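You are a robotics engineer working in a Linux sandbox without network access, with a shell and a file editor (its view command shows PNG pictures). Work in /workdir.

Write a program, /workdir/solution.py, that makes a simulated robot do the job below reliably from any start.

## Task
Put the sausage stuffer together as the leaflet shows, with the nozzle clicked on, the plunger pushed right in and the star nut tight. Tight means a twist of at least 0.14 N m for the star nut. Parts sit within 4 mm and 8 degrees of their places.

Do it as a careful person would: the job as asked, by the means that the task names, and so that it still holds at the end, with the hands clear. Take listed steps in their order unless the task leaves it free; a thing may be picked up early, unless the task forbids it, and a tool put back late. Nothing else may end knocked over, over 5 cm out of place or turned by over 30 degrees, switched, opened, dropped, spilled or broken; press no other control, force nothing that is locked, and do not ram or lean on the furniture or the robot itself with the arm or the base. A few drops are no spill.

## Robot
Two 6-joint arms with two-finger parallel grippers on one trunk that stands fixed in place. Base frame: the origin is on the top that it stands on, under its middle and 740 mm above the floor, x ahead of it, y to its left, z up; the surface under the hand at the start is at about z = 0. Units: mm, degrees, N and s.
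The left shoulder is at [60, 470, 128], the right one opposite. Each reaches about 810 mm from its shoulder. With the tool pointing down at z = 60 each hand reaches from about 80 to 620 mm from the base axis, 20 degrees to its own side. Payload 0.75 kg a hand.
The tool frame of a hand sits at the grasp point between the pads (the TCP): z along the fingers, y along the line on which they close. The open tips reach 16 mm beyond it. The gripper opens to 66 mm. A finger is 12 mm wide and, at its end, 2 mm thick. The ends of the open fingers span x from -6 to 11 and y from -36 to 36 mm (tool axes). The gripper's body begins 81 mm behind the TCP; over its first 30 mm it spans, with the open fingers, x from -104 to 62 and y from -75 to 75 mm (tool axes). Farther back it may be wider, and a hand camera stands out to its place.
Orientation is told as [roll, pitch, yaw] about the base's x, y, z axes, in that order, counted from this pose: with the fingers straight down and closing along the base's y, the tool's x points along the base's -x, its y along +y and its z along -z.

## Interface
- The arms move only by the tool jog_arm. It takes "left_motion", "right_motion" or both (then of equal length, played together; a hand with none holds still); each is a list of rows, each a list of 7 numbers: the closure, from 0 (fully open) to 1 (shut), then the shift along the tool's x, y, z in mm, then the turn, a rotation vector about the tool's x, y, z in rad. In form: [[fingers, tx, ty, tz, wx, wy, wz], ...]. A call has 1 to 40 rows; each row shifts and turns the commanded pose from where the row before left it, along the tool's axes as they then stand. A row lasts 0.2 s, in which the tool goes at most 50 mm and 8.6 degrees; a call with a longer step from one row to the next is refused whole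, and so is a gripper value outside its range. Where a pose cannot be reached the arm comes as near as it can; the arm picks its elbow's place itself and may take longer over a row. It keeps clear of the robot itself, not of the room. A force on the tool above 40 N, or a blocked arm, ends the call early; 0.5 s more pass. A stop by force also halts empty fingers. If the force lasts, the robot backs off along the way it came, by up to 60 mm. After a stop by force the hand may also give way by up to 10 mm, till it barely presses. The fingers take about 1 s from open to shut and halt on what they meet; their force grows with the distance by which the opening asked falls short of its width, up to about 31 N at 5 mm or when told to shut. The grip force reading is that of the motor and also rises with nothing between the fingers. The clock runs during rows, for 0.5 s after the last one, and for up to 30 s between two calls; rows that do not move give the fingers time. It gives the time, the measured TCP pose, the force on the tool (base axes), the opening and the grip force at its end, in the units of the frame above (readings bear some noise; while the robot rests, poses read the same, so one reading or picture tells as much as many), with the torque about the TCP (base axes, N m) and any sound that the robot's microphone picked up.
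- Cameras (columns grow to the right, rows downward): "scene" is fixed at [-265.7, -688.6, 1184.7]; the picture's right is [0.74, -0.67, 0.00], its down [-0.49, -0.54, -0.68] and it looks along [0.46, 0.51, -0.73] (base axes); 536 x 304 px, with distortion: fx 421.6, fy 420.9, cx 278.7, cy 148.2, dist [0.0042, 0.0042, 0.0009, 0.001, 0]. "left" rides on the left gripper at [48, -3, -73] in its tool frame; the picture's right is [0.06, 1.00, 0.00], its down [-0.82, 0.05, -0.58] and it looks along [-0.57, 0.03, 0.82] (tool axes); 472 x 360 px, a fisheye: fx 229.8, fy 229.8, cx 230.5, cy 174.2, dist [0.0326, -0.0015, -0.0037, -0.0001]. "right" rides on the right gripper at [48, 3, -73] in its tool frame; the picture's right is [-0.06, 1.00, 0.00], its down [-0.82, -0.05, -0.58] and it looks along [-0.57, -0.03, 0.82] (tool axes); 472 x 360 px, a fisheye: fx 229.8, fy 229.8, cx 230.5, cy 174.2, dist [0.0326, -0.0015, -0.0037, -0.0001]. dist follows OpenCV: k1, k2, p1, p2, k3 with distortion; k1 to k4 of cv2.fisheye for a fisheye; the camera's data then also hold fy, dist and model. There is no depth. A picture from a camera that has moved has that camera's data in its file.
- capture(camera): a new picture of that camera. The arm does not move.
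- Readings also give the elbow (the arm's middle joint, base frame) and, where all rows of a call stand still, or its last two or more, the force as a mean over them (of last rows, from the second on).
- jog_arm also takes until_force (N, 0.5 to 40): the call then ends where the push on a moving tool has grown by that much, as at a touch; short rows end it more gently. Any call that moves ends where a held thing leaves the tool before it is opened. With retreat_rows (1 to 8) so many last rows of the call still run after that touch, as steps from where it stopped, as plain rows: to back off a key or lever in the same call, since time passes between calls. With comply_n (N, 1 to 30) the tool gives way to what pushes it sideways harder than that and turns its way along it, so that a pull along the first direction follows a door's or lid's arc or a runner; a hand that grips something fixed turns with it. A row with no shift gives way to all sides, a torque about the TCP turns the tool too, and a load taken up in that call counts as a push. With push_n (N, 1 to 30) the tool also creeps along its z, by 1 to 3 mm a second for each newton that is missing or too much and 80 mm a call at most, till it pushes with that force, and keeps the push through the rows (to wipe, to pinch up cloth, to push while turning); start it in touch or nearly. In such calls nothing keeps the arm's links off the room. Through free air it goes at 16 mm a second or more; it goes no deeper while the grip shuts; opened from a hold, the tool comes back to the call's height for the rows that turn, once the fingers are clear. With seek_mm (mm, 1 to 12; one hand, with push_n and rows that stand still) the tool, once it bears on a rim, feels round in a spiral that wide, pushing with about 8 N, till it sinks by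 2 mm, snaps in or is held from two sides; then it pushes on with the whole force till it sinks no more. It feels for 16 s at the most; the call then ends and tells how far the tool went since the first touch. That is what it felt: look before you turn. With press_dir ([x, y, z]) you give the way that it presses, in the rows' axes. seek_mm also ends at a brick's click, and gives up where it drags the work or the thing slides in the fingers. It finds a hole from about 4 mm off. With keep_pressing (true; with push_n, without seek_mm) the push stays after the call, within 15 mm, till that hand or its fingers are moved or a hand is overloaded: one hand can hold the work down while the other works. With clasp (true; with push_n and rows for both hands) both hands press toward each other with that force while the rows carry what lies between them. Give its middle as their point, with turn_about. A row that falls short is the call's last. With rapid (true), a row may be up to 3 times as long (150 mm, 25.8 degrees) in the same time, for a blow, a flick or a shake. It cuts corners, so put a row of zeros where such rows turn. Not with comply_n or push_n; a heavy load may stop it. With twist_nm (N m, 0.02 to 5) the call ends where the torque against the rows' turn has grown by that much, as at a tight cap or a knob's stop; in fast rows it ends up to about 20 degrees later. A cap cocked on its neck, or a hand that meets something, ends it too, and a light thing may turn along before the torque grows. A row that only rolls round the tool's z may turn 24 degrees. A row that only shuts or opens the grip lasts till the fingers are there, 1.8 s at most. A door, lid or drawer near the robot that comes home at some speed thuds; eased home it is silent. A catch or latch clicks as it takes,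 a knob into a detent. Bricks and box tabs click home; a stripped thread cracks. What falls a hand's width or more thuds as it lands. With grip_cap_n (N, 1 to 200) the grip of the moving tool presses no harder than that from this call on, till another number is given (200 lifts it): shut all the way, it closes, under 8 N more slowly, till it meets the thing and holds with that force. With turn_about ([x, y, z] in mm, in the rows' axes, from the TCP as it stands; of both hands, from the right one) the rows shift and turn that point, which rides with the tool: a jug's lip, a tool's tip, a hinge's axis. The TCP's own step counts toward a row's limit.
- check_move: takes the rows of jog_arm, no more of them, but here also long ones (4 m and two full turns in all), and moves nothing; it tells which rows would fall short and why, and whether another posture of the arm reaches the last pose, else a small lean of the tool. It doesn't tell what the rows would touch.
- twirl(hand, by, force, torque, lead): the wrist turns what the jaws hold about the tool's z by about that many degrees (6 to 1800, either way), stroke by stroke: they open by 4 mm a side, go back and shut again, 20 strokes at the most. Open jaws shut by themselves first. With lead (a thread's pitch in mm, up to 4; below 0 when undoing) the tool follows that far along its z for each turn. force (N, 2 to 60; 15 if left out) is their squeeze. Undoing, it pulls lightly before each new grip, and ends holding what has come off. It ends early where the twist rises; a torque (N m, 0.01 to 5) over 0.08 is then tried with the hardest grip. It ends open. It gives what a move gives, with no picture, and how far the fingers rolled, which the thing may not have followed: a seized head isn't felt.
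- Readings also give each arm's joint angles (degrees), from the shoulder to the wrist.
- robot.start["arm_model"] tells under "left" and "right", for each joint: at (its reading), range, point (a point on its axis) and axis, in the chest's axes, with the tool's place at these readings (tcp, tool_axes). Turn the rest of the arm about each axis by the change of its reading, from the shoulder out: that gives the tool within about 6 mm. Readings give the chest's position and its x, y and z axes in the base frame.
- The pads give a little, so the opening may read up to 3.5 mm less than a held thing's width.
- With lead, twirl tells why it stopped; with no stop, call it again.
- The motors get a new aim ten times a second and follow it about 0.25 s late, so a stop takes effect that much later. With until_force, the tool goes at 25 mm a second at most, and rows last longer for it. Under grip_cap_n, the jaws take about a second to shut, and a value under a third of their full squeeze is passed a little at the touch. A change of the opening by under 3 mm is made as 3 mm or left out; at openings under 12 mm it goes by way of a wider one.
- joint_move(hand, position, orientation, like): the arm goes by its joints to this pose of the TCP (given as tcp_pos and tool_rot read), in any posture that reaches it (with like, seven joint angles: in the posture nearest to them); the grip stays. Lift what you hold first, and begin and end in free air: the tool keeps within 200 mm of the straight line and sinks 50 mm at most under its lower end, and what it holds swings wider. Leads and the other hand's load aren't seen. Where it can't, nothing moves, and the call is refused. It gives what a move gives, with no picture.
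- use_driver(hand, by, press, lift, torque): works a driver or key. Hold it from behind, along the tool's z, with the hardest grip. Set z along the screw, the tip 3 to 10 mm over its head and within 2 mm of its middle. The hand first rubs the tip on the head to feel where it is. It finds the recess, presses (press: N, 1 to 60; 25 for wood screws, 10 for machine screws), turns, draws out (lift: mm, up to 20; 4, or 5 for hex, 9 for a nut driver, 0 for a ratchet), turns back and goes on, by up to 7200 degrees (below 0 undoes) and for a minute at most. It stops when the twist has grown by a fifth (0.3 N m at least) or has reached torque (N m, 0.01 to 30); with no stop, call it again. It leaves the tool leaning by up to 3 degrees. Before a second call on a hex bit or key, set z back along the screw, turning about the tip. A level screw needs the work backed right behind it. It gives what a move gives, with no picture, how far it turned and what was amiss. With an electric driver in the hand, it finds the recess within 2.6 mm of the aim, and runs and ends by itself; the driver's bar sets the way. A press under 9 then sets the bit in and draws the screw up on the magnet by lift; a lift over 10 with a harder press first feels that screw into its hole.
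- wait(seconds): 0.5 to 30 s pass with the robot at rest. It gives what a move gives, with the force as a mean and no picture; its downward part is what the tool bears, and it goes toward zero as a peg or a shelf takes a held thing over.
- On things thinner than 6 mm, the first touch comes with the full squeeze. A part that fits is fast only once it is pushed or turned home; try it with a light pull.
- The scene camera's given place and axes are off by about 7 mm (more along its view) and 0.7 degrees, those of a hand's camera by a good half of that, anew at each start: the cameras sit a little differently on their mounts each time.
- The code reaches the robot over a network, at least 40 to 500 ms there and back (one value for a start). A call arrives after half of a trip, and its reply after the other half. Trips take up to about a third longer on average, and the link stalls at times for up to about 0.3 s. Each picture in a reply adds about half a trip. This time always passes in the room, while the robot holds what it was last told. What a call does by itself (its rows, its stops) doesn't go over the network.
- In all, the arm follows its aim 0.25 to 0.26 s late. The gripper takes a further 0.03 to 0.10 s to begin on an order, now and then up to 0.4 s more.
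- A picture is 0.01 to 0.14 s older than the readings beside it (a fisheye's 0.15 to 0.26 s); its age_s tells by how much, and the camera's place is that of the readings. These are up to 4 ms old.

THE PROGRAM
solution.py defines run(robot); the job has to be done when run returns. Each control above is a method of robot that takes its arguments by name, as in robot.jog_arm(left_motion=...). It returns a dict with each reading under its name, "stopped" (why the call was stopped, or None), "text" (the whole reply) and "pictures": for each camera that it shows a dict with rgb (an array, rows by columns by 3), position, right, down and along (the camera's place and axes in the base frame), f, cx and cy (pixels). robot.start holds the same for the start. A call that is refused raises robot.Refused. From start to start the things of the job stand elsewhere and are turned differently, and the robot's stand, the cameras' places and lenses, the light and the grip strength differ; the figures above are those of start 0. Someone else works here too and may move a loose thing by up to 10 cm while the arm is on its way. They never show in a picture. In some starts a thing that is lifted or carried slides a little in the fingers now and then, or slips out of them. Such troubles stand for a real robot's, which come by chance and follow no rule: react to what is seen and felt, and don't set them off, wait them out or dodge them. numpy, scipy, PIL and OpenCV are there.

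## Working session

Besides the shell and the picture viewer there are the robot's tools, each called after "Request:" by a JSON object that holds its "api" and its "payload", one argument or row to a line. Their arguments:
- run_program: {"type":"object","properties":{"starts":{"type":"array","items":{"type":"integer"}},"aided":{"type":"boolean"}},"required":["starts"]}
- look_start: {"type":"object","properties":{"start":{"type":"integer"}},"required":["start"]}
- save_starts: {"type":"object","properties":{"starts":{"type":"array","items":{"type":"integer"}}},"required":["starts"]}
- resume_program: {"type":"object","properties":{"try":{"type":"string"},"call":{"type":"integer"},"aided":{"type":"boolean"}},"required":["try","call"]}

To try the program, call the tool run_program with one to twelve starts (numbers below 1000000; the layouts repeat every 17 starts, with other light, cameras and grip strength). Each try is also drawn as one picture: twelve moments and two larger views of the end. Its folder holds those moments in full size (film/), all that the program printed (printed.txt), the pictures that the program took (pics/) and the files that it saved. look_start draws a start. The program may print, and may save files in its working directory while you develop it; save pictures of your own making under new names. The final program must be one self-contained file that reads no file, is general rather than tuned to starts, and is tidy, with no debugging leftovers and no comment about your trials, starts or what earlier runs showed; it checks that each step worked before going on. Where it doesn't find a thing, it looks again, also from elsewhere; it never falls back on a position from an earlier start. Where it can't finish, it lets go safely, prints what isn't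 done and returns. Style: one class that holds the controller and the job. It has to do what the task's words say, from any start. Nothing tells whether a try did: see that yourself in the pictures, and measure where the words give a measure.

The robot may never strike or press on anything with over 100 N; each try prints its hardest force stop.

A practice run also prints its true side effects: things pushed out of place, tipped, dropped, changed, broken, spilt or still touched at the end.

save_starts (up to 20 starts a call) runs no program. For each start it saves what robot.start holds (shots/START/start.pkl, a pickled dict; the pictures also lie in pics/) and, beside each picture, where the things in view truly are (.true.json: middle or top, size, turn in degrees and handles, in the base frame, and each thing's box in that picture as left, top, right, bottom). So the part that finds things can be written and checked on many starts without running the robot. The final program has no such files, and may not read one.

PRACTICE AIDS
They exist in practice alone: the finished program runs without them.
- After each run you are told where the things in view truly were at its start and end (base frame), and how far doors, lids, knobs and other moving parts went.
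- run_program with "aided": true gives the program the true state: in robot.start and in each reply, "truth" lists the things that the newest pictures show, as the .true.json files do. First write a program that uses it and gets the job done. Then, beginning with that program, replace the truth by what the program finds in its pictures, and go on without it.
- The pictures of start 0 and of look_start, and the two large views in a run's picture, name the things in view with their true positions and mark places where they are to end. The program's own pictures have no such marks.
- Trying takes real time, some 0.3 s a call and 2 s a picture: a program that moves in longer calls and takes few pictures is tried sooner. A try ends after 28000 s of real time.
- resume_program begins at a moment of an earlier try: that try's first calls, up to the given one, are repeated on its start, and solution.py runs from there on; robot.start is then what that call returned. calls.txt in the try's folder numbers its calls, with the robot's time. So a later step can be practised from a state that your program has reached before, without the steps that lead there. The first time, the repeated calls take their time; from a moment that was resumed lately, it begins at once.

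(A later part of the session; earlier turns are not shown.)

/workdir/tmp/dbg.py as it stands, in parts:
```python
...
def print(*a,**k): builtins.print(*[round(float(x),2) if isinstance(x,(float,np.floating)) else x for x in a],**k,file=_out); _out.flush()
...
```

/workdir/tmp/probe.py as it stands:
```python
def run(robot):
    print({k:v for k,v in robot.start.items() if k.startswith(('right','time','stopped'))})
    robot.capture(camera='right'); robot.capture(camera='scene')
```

Request:
{"api": "run_program", "payload": {
  "starts": [141,142,143,144,145,146,147,148]
}}

```text
start 141: the program ran to its end; ended at 1561 s after 1046 calls; force stops 0; side effects: none; picture: runs/082_start141/film.png
truly, at the start (base frame, mm): stuffer barrel middle [147.0, 215.0, 42.0], turned 33.0 degrees; plunger middle [250.0, -101.0, 33.0], turned -94.0 degrees; stuffer lever middle [415.0, -196.0, 8.0], turned 88.0 degrees; sausage nozzle middle [243.0, 424.0, 30.0], turned -145.0 degrees; star nut middle [377.0, 412.0, 11.0], turned -124.0 degrees; nozzle rest middle [239.0, 419.0, 13.0], turned -125.0 degrees; leaflet middle [589.0, 257.0, 133.0], turned -82.0 degrees; barrel rest middle [143.0, 215.0, 15.0], turned -57.0 degrees; lever rest middle [430.0, -240.0, 8.0], turned -180.0 degrees; meat basin middle [630.0, 630.0, 36.0], turned -90.0 degrees
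truly, at the end (base frame, mm): stuffer barrel middle [369.0, 169.0, 68.0], turned -1.0 degrees; plunger middle [370.0, 109.0, 68.0], turned -90.0 degrees; stuffer lever middle [350.0, 30.0, 78.0], turned 144.0 degrees; sausage nozzle middle [369.0, 275.0, 68.0], turned 180.0 degrees; star nut middle [440.0, -35.0, 93.0], turned -23.0 degrees; nozzle rest middle [237.0, 420.0, 13.0], turned -130.0 degrees; lever rest middle [430.0, -240.0, 8.0], turned 180.0 degrees; barrel rest middle [143.0, 215.0, 15.0], turned -57.0 degrees; leaflet middle [589.0, 257.0, 133.0], turned -82.0 degrees; plunger rest middle [250.0, -94.0, 14.0], turned -94.0 degrees
Setback while moving the nut aside: the nut has moved
The stuffer is put together.

start 142: the program ran to its end; ended at 1690 s after 948 calls; force stops 0; side effects: none; picture: runs/082_start142/film.png
truly, at the start (base frame, mm): stuffer barrel middle [224.0, 174.0, 42.0], turned 21.0 degrees; plunger middle [223.0, -130.0, 33.0], turned -115.0 degrees; stuffer lever middle [480.0, -390.0, 8.0], turned -141.0 degrees; sausage nozzle middle [268.0, 372.0, 30.0], turned -141.0 degrees; star nut middle [458.0, 276.0, 11.0], turned 172.0 degrees; plunger rest middle [226.0, -123.0, 14.0], turned -115.0 degrees; barrel rest middle [220.0, 174.0, 15.0], turned -69.0 degrees; nozzle rest middle [265.0, 367.0, 13.0], turned -121.0 degrees; leaflet middle [662.0, 73.0, 133.0], turned -83.0 degrees; lever rest middle [551.0, -314.0, 8.0], turned -167.0 degrees
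truly, at the end (base frame, mm): stuffer barrel middle [419.0, 119.0, 68.0], turned -1.0 degrees; plunger middle [420.0, 58.0, 68.0], turned -90.0 degrees; stuffer lever middle [400.0, -20.0, 78.0], turned 144.0 degrees; sausage nozzle middle [419.0, 225.0, 68.0], turned -2.0 degrees; star nut middle [490.0, -85.0, 93.0], turned -99.0 degrees; nozzle rest middle [268.0, 365.0, 13.0], turned -125.0 degrees; barrel rest middle [220.0, 174.0, 15.0], turned -69.0 degrees; lever rest middle [551.0, -314.0, 8.0], turned -167.0 degrees; plunger rest middle [225.0, -123.0, 14.0], turned -115.0 degrees
The stuffer is put together.

start 143: the program ran to its end; ended at 1473 s after 959 calls; force stops 0; side effects: none; picture: runs/082_start143/film.png
truly, at the start (base frame, mm): stuffer barrel middle [227.0, 212.0, 42.0], turned 33.0 degrees; plunger middle [199.0, -20.0, 33.0], turned -66.0 degrees; stuffer lever middle [431.0, -126.0, 6.0], turned -136.0 degrees; sausage nozzle middle [463.0, 399.0, 30.0], turned -146.0 degrees; star nut middle [547.0, 420.0, 11.0], turned -43.0 degrees; nozzle rest middle [460.0, 395.0, 13.0], turned -126.0 degrees; barrel rest middle [223.0, 212.0, 15.0], turned -57.0 degrees; leaflet middle [649.0, 166.0, 133.0], turned -92.0 degrees
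truly, at the end (base frame, mm): stuffer barrel middle [419.0, 219.0, 68.0], turned -1.0 degrees; plunger middle [419.0, 158.0, 68.0], turned -90.0 degrees; stuffer lever middle [400.0, 79.0, 78.0], turned 145.0 degrees; sausage nozzle middle [419.0, 325.0, 68.0], turned -1.0 degrees; star nut middle [490.0, 15.0, 93.0], turned -49.0 degrees; nozzle rest middle [460.0, 395.0, 13.0], turned -126.0 degrees; barrel rest middle [223.0, 212.0, 15.0], turned -57.0 degrees; lever rest middle [485.0, -195.0, 8.0], turned -178.0 degrees
Setback while seating the barrel: the barrel jams in the cradles
The stuffer is put together.

start 144: the program ran to its end; ended at 1593 s after 947 calls; force stops 0; side effects: none; picture: runs/082_start144/film.png
truly, at the start (base frame, mm): stuffer barrel middle [226.0, 270.0, 42.0], turned 13.0 degrees; plunger middle [308.0, -53.0, 33.0], turned -78.0 degrees; stuffer lever middle [487.0, -272.0, 6.0], turned 174.0 degrees; sausage nozzle middle [402.0, 488.0, 30.0], turned -80.0 degrees; star nut middle [512.0, 366.0, 11.0], turned 94.0 degrees; barrel rest middle [222.0, 272.0, 15.0], turned -77.0 degrees; nozzle rest middle [405.0, 483.0, 13.0], turned -61.0 degrees; leaflet middle [699.0, 200.0, 133.0], turned -90.0 degrees
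truly, at the end (base frame, mm): stuffer barrel middle [420.0, 219.0, 68.0], turned -1.0 degrees; plunger middle [420.0, 158.0, 68.0], turned -90.0 degrees; stuffer lever middle [400.0, 78.0, 78.0], turned 145.0 degrees; sausage nozzle middle [419.0, 325.0, 68.0], turned -3.0 degrees; star nut middle [490.0, 15.0, 93.0], turned 143.0 degrees; nozzle rest middle [405.0, 483.0, 13.0], turned -61.0 degrees; barrel rest middle [223.0, 272.0, 15.0], turned -77.0 degrees; lever rest middle [480.0, -190.0, 8.0], turned 180.0 degrees
Setback while seating the barrel: the barrel's collar rests on the cradle
The stuffer is put together.

start 145: the program ran to its end; ended at 1724 s after 1023 calls; force stops 0; side effects: none; picture: runs/082_start145/film.png
truly, at the start (base frame, mm): stuffer barrel middle [285.0, 239.0, 42.0], turned 5.0 degrees; plunger middle [244.0, -76.0, 33.0], turned -96.0 degrees; stuffer lever middle [491.0, -247.0, 18.0], turned 20.0 degrees; sausage nozzle middle [459.0, 365.0, 30.0], turned -113.0 degrees; star nut middle [473.0, 284.0, 11.0], turned -106.0 degrees; plunger rest middle [244.0, -68.0, 14.0], turned -96.0 degrees; nozzle rest middle [459.0, 360.0, 13.0], turned -93.0 degrees; barrel rest middle [281.0, 241.0, 15.0], turned -85.0 degrees; leaflet middle [682.0, 111.0, 133.0], turned -86.0 degrees; lever rest middle [467.0, -280.0, 8.0], turned -169.0 degrees; meat basin middle [680.0, 580.0, 36.0], turned -90.0 degrees
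truly, at the end (base frame, mm): stuffer barrel middle [419.0, 119.0, 68.0], turned -1.0 degrees; plunger middle [419.0, 58.0, 68.0], turned -90.0 degrees; stuffer lever middle [400.0, -21.0, 78.0], turned 145.0 degrees; sausage nozzle middle [419.0, 225.0, 68.0], turned -137.0 degrees; star nut middle [490.0, -85.0, 93.0], turned 91.0 degrees; nozzle rest middle [459.0, 360.0, 13.0], turned -93.0 degrees; barrel rest middle [281.0, 241.0, 15.0], turned -85.0 degrees; lever rest middle [467.0, -280.0, 8.0], turned -169.0 degrees
Setback while putting the lever on: stopped in row 7 (left hand): the held thing left the tool; the commanded pose is now the measured one
The stuffer is put together.

start 146: the program ran to its end; ended at 1823 s after 1270 calls; force stops 0; side effects: none; picture: runs/082_start146/film.png
truly, at the start (base frame, mm): stuffer barrel middle [250.0, 193.0, 42.0], turned 34.0 degrees; plunger middle [184.0, -123.0, 33.0], turned -52.0 degrees; stuffer lever middle [443.0, -280.0, 7.0], turned -60.0 degrees; sausage nozzle middle [386.0, 302.0, 30.0], turned -82.0 degrees; star nut middle [438.0, 386.0, 11.0], turned -140.0 degrees; plunger rest middle [179.0, -117.0, 14.0], turned -52.0 degrees; barrel rest middle [246.0, 193.0, 15.0], turned -56.0 degrees; nozzle rest middle [389.0, 298.0, 13.0], turned -62.0 degrees; lever rest middle [505.0, -295.0, 8.0], turned -154.0 degrees; leaflet middle [673.0, 120.0, 133.0], turned -85.0 degrees
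truly, at the end (base frame, mm): stuffer barrel middle [420.0, 119.0, 68.0], turned -1.0 degrees; plunger middle [420.0, 58.0, 68.0], turned -90.0 degrees; stuffer lever middle [402.0, -20.0, 78.0], turned 143.0 degrees; sausage nozzle middle [420.0, 225.0, 68.0], turned 0.0 degrees; star nut middle [490.0, -85.0, 93.0], turned -32.0 degrees; nozzle rest middle [389.0, 298.0, 13.0], turned -62.0 degrees; lever rest middle [505.0, -295.0, 8.0], turned -154.0 degrees; barrel rest middle [247.0, 193.0, 15.0], turned -55.0 degrees; plunger rest middle [176.0, -119.0, 14.0], turned -53.0 degrees
The stuffer is put together.

start 147: the program ran to its end; ended at 1882 s after 999 calls; force stops 0; side effects: none; picture: runs/082_start147/film.png
truly, at the start (base frame, mm): stuffer barrel middle [257.0, 228.0, 42.0], turned -30.0 degrees; plunger middle [191.0, -33.0, 33.0], turned -88.0 degrees; stuffer lever middle [496.0, -252.0, 9.0], turned 28.0 degrees; sausage nozzle middle [468.0, 366.0, 30.0], turned -85.0 degrees; star nut middle [496.0, 244.0, 11.0], turned -123.0 degrees; barrel rest middle [255.0, 231.0, 15.0], turned -120.0 degrees; plunger rest middle [191.0, -25.0, 14.0], turned -88.0 degrees; nozzle rest middle [470.0, 361.0, 13.0], turned -65.0 degrees; leaflet middle [655.0, 57.0, 133.0], turned -90.0 degrees; lever rest middle [587.0, -239.0, 8.0], turned 147.0 degrees
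truly, at the end (base frame, mm): stuffer barrel middle [419.0, 119.0, 68.0], turned -1.0 degrees; plunger middle [420.0, 58.0, 68.0], turned -90.0 degrees; stuffer lever middle [401.0, -21.0, 78.0], turned 144.0 degrees; sausage nozzle middle [419.0, 225.0, 68.0], turned -179.0 degrees; star nut middle [490.0, -85.0, 93.0], turned -146.0 degrees; nozzle rest middle [469.0, 361.0, 13.0], turned -66.0 degrees; barrel rest middle [255.0, 231.0, 15.0], turned -120.0 degrees; lever rest middle [587.0, -239.0, 8.0], turned 147.0 degrees
The stuffer is put together.

start 148: the program ran to its end; ended at 1377 s after 882 calls; force stops 0; side effects: none; picture: runs/082_start148/film.png
truly, at the start (base frame, mm): stuffer barrel middle [249.0, 262.0, 42.0], turned 19.0 degrees; plunger middle [230.0, 51.0, 33.0], turned -72.0 degrees; stuffer lever middle [469.0, -169.0, 6.0], turned -135.0 degrees; sausage nozzle middle [404.0, 423.0, 30.0], turned -115.0 degrees; star nut middle [472.0, 357.0, 11.0], turned 23.0 degrees; nozzle rest middle [403.0, 418.0, 13.0], turned -95.0 degrees; barrel rest middle [245.0, 263.0, 15.0], turned -71.0 degrees; leaflet middle [644.0, 251.0, 133.0], turned -81.0 degrees; plunger rest middle [228.0, 58.0, 14.0], turned -72.0 degrees
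truly, at the end (base frame, mm): stuffer barrel middle [420.0, 219.0, 68.0], turned -1.0 degrees; plunger middle [420.0, 158.0, 68.0], turned -90.0 degrees; stuffer lever middle [401.0, 79.0, 78.0], turned 144.0 degrees; sausage nozzle middle [420.0, 325.0, 68.0], turned -170.0 degrees; star nut middle [490.0, 15.0, 93.0], turned 85.0 degrees; nozzle rest middle [403.0, 418.0, 13.0], turned -95.0 degrees; barrel rest middle [245.0, 263.0, 15.0], turned -71.0 degrees; leaflet middle [644.0, 251.0, 133.0], turned -81.0 degrees; lever rest middle [426.0, -114.0, 8.0], turned -152.0 degrees
The stuffer is put together.
```

```bash
cd /workdir; cmp solution.py tmp/solution_081.py && echo same; tail -120 runs/082_start143/calls.txt | awk '{printf "%s:%s:%s  ", $1,$2,substr($4,1,4); if (NR%8==0) print ""}'; echo; grep -n "^TIGHT\|^FIRM\|^SWING" solution.py; grep -n "def fingers" -A22 solution.py; sed -n 1848,1900p solution.py
```

```text
same
840:1290.6:capt  841:1291.8:jog_  842:1292.8:jog_  843:1293.8:jog_  844:1294.7:jog_  845:1295.7:jog_  846:1297.2:jog_  847:1298.5:jog_  
848:1299.8:jog_  849:1301.2:jog_  850:1302.5:jog_  851:1303.8:jog_  852:1305.2:jog_  853:1306.5:jog_  854:1307.8:jog_  855:1309.3:jog_  
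856:1310.5:jog_  857:1315.1:jog_  858:1316.0:jog_  859:1317.0:jog_  860:1317.9:jog_  861:1319.4:jog_  862:1320.7:jog_  863:1322.0:jog_  
864:1323.4:jog_  865:1324.7:jog_  866:1326.0:jog_  867:1327.3:jog_  868:1328.7:jog_  869:1330.0:jog_  870:1331.5:jog_  871:1332.6:jog_  
872:1337.3:jog_  873:1338.2:jog_  874:1339.1:jog_  875:1340.2:jog_  876:1341.2:jog_  877:1342.9:jog_  878:1344.2:jog_  879:1345.5:jog_  
880:1346.9:jog_  881:1348.2:jog_  882:1349.5:jog_  883:1350.8:jog_  884:1352.3:jog_  885:1353.7:jog_  886:1355.2:jog_  887:1356.3:jog_  
888:1360.9:jog_  889:1362.1:jog_  890:1363.3:wait  891:1363.5:capt  892:1364.7:jog_  893:1366.5:jog_  894:1367.8:jog_  895:1369.1:jog_  
896:1370.5:jog_  897:1371.8:jog_  898:1373.1:jog_  899:1374.5:jog_  900:1375.8:jog_  901:1377.1:jog_  902:1378.6:jog_  903:1379.8:jog_  
904:1384.3:jog_  905:1385.4:jog_  906:1386.3:jog_  907:1387.2:jog_  908:1388.2:jog_  909:1389.1:jog_  910:1390.0:jog_  911:1391.5:jog_  
912:1392.9:jog_  913:1394.2:jog_  914:1395.5:jog_  915:1396.8:jog_  916:1398.2:jog_  917:1399.5:jog_  918:1400.8:jog_  919:1402.1:jog_  
920:1403.7:jog_  921:1404.8:jog_  922:1409.3:jog_  923:1410.2:jog_  924:1412.0:jog_  925:1413.3:jog_  926:1414.7:jog_  927:1416.0:jog_  
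928:1417.3:jog_  929:1418.7:jog_  930:1420.0:jog_  931:1421.5:jog_  932:1422.6:jog_  933:1426.3:jog_  934:1427.2:jog_  935:1428.4:wait  
936:1428.6:capt  937:1429.8:jog_  938:1430.7:jog_  939:1431.8:jog_  940:1432.8:jog_  941:1434.3:jog_  942:1435.6:jog_  943:1437.5:jog_  
944:1440.1:jog_  945:1442.2:jog_  946:1443.4:wait  947:1443.6:capt  948:1447.3:jog_  949:1448.5:wait  950:1448.8:capt  951:1452.1:jog_  
952:1458.1:jog_  953:1459.0:jog_  954:1460.3:wait  955:1460.5:capt  956:1465.2:jog_  957:1466.4:wait  958:1466.6:capt  959:1472.7:jog_  

221:TIGHT, FIRM = 0.14, 0.3    # N m: the least twist for the nut, and the one aimed at
684:SWING = 40.0    # how far the hand turns to either side in a stroke on the nut
954:    def fingers_of(self, hand):
955-        return finger_shapes(self.tool(hand), self.reading[hand + "_grip_width"])
956-
957-    def camera_model(self, view):
958-        """The camera's pose by the calibration, and how the calibration's numbers move it."""
959-        arm = self.arms[view.hand]
960-        tool, twists = chain(view.hand, view.joints + arm.offsets)
961-        seat = twist(np.median(arm.seats, axis=0)) if arm.seats else np.eye(4)
962-        pose = tool @ inv(seat) @ view.on_hand @ arm.mount
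963-        effect = np.zeros((6, 30))
964-        first = 0 if view.hand == "left" else 12
965-        effect[:, first:first + 12] = np.c_[adjoint(inv(pose)) @ twists, np.eye(6)]
966-        effect[:, 24:] = -adjoint(inv(pose) @ self.places.get("base", np.eye(4)))
967-        return pose, effect
968-
969-    def calibrate(self):
970-        """Fits the joints' offsets, the cameras' mounts and the base's pose to all sightings of the base."""
971-        prior = np.linalg.inv(UNCALIBRATED)
972-        for round_ in range(4):
973-            base = self.places["base"]
974-            level = shift(*base[:2, 3], BASE_HEIGHT) @ turn(Z, heading(base[:, 0]))
975-            state = np.r_[np.concatenate([np.r_[np.radians(arm.offsets), untwist(arm.mount)] for arm in self.arms.values()]),
976-                          untwist(inv(level) @ base)]
--
1147:    def fingers(self, hand, width):
1148-        """Opens or shuts the grip to this width."""
1149-        arm = self.arms[hand]
1150-        arm.closure = 1 - width / OPENING
1151-        self.reading = self.robot.jog_arm(**{hand + "_motion": [[arm.closure, 0, 0, 0, 0, 0, 0]] * 3})
1152-
1153-    def holds(self, name, hand, goals=()):
1154-        """The tool's poses on a part with which a hand can bring it to these poses, the best first."""
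1155-        part, options = PARTS[name], []
1156-        facings = [part.facing] if goals or part.sides > 1 else [0, 180]
1157-        for spot, facing, lean in itertools.product(part.spots, facings, range(-10, 41, 5)):
1158-            hold = holding(spot, facing, lean, part.depth)
1159-            cost = abs(spot - part.spots[0]) / 30 + ((lean - part.lean) / 15) ** 2
1160-            options.append(Record(hold=hold, cost=cost + max((self.strain(hand, goal @ hold) for goal in goals), default=0)))
1161-        return sorted((option for option in options if option.cost < np.inf), key=lambda option: option.cost)
1162-
1163-    def grips(self, name, hand, place, holds, rolls=(0,)):
1164-        """The ways in which a hand reaches a part at this place with these holds, the best first.
1165-
1166-        `take` is the tool's pose on the lying part; it differs from `hold` by a turn that the part's symmetry allows.
1167-        """
1168-        part, plans = PARTS[name], []
1169-        for option, roll, side in itertools.product(holds, rolls, range(part.sides)):
    def run(self):
        steps = ((self.find_base, "finding the base"), (self.survey, "finding the parts"),
                 (self.fit_barrel, "seating the barrel"), (self.clear_nut, "moving the nut aside"),
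                 (self.fit_nozzle, "clicking the nozzle on"), (self.check_nozzle, "checking the nozzle"),
                 (self.fit_plunger, "putting the plunger in"), (self.push_plunger, "pushing the plunger right in"),
                 (self.fit_lever, "putting the lever on"), (self.check_lever, "checking lever and plunger"),
                 (self.start_nut, "starting the nut"), (self.tighten_nut, "tightening the nut"),
                 (self.check_nozzle, "checking the nozzle again"), (self.check_lever, "checking lever and plunger again"))
        for index, (step, what) in enumerate(steps):
            if not self.attempt(step, what):
                print("Not done:", ", ".join(what for _, what in steps[index:]))
                break
        else:
            print("The stuffer is put together.")
        self.attempt(self.finish, "clearing the hands")

    def attempt(self, step, what):
        """Does a step, again after each setback, and tells whether it worked in the end."""
        for count in range(ATTEMPTS):
            self.wary = count > 0
            try:
                if count:
                    self.recover()
                if count and count % 2 == 0:    # a fresh grip may do better
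                    self.empty_hands()
                step()
                return True
            except (Setback, self.robot.Refused) as setback:
                print(f"Setback while {what}: {setback}")
        return False

    def recover(self):
        """Takes stock of what the hands still hold, and brings them out into free air."""
        for hand, arm in self.arms.items():
            if arm.load and not self.gripping(hand):
                self.places[arm.load], arm.load = self.tool(hand) @ arm.grip, None
            if not arm.load:
                self.fingers(hand, min(max(self.reading[hand + "_grip_width"] + 12, 40), OPENING))
            elif arm.way_out is not None:
                self.glide(hand, shift(*arm.way_out) @ self.tool(hand), speed=5)
            self.withdraw(hand)

    def finish(self):
        """Lays down whatever is still held and parks both hands."""
        if any(arm.load or arm.touching for arm in self.arms.values()):
            self.recover()
            self.empty_hands()
        for hand in SIDE:
            self.park(hand)


def run(robot):
    Assembler(robot).run()
```

View /workdir/runs/082_start143/film.png

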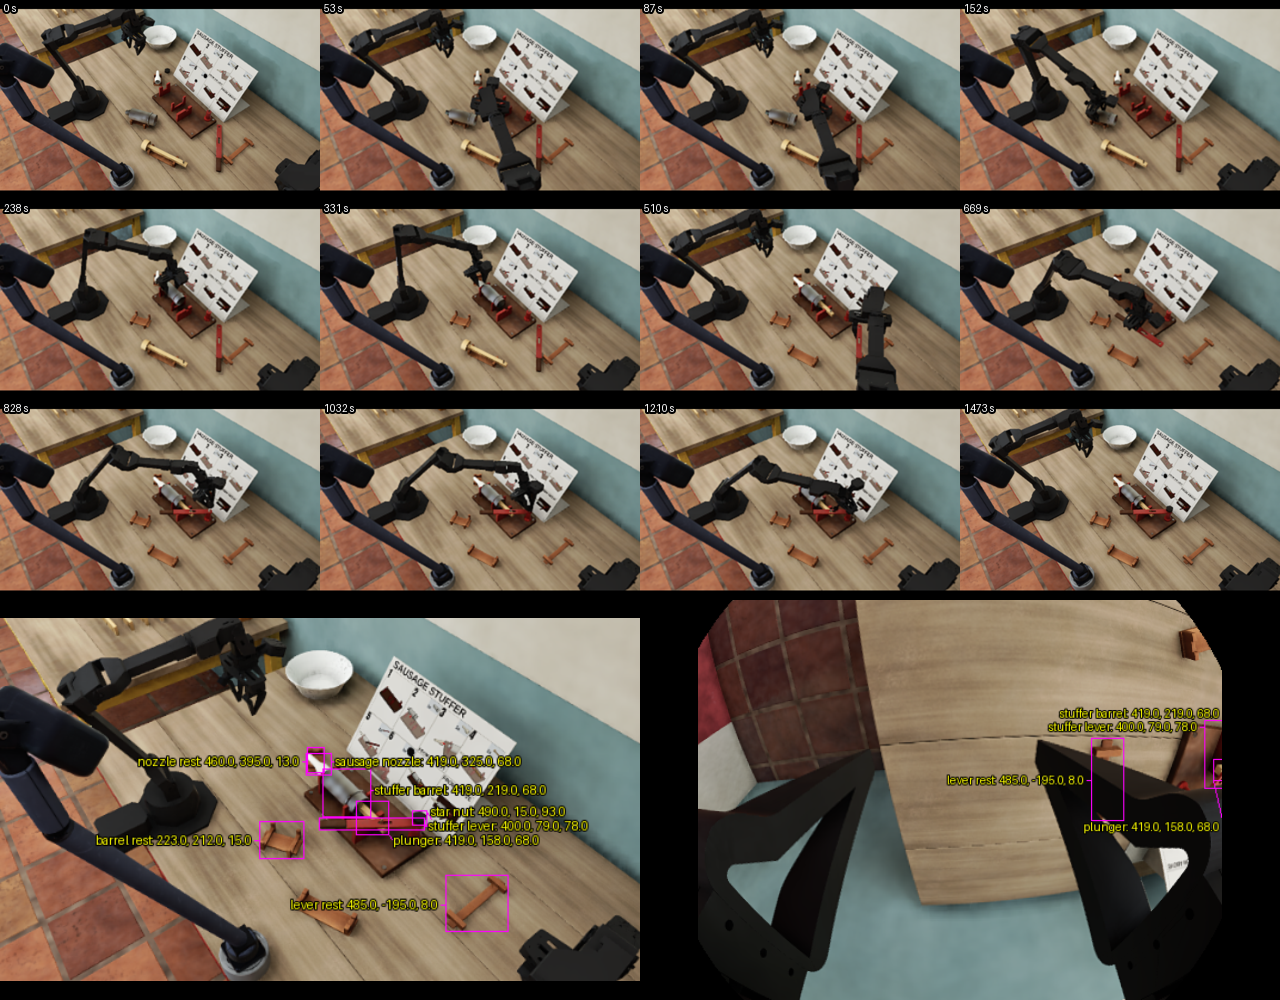

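```bash
cd /workdir; cat > solution.py <<'EOF'
def run(robot):
    start = robot.start
    hand = min(("left", "right"), key=lambda h: start[h + "_grip_width"])
    print(hand, "last stroke: width", start[hand + "_grip_width"], "torque", start[hand + "_torque"])
    reading = robot.jog_arm(**{hand + "_motion": [[1 - 44 / 66, 0, 0, 0, 0, 0, 0]] * 3})
    print("opened: width", reading[hand + "_grip_width"], "torque", reading[hand + "_torque"])
    reading = robot.jog_arm(**{hand + "_motion": [[1 - 44 / 66, 0, 0, 0, 0, 0, 0.05]] * 2})
    print("turning on with open jaws: torque", reading[hand + "_torque"])
    reading = robot.jog_arm(**{hand + "_motion": [[1 - 44 / 66, 0, 0, -10, 0, 0, 0]] * 5})
EOF
```

```text
(no output)
```

Request:
{"api": "resume_program", "payload": {
  "try": "082_start143",
  "call": 930
}}

```text
start 143: the program ran to its end; ended at 1425 s after 3 calls; force stops 0; side effects: none; picture: runs/083_start143/film.png
truly, at the start (base frame, mm): stuffer barrel middle [227.0, 212.0, 42.0], turned 33.0 degrees; plunger middle [199.0, -20.0, 33.0], turned -66.0 degrees; stuffer lever middle [431.0, -126.0, 6.0], turned -136.0 degrees; sausage nozzle middle [463.0, 399.0, 30.0], turned -146.0 degrees; star nut middle [547.0, 420.0, 11.0], turned -43.0 degrees; nozzle rest middle [460.0, 395.0, 13.0], turned -126.0 degrees; barrel rest middle [223.0, 212.0, 15.0], turned -57.0 degrees; leaflet middle [649.0, 166.0, 133.0], turned -92.0 degrees
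truly, at the end (base frame, mm): stuffer barrel middle [419.0, 219.0, 68.0], turned -1.0 degrees; plunger middle [419.0, 158.0, 68.0], turned -90.0 degrees; stuffer lever middle [400.0, 79.0, 78.0], turned 145.0 degrees; sausage nozzle middle [419.0, 325.0, 68.0], turned -1.0 degrees; star nut middle [490.0, 15.0, 93.0], turned -49.0 degrees; leaflet middle [649.0, 166.0, 133.0], turned -92.0 degrees; lever rest middle [485.0, -195.0, 8.0], turned -178.0 degrees; plunger rest middle [195.0, -13.0, 14.0], turned -66.0 degrees; barrel rest middle [223.0, 212.0, 15.0], turned -57.0 degrees; nozzle rest middle [460.0, 395.0, 13.0], turned -126.0 degrees
left last stroke: width 30.2 torque [0.01, -0.3, 0.52]
opened: width 44.3 torque [0.0, -0.15, 0.03]
turning on with open jaws: torque [0.03, 0.04, 0.01]
```

```bash
cd /workdir; cp solution.py tmp/probe.py; cp tmp/solution_081.py solution.py; cmp solution.py runs/082_start143/solution.py && echo restored
```

```text
restored
```

```bash
cd /workdir; for d in runs/081_start1* runs/082_start1*; do cmp -s solution.py $d/solution.py || echo "differs $d"; done; python3 -m py_compile solution.py && echo compiles; grep -n "^import\|^from\|^class \|^def run" solution.py; echo "-- leftovers:"; grep -n "open(\|pickle\|truth\|self\.note\|self\.mark\|imwrite\|\.save(" solution.py; echo "-- setbacks:"; grep -H "Setback\|Not done" runs/081_start1*/printed.txt runs/082_start1*/printed.txt | cut -c1-150; grep -l "put together" runs/081_start1*/printed.txt runs/082_start1*/printed.txt | wc -l
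```

```text
compiles
7:import itertools
8:from types import SimpleNamespace as Record
10:import cv2
11:import numpy as np
12:from scipy.spatial import ConvexHull
13:from scipy.spatial.transform import Rotation
763:class Setback(Exception):
767:class Assembler:
1899:def run(robot):
-- leftovers:
-- setbacks:
runs/081_start133/printed.txt:Setback while putting the plunger in: the plunger's head catches on the barrel
runs/081_start136/printed.txt:Setback while seating the barrel: the barrel's collar rests on the cradle
runs/081_start136/printed.txt:Setback while starting the nut: the nut does not go on the stud
runs/081_start139/printed.txt:Setback while clicking the nozzle on: stopped in row 6 (left hand): the held thing left the tool; the commanded pose is 
runs/082_start141/printed.txt:Setback while moving the nut aside: the nut has moved
runs/082_start143/printed.txt:Setback while seating the barrel: the barrel jams in the cradles
runs/082_start144/printed.txt:Setback while seating the barrel: the barrel's collar rests on the cradle
runs/082_start145/printed.txt:Setback while putting the lever on: stopped in row 7 (left hand): the held thing left the tool; the commanded pose is no
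16
```

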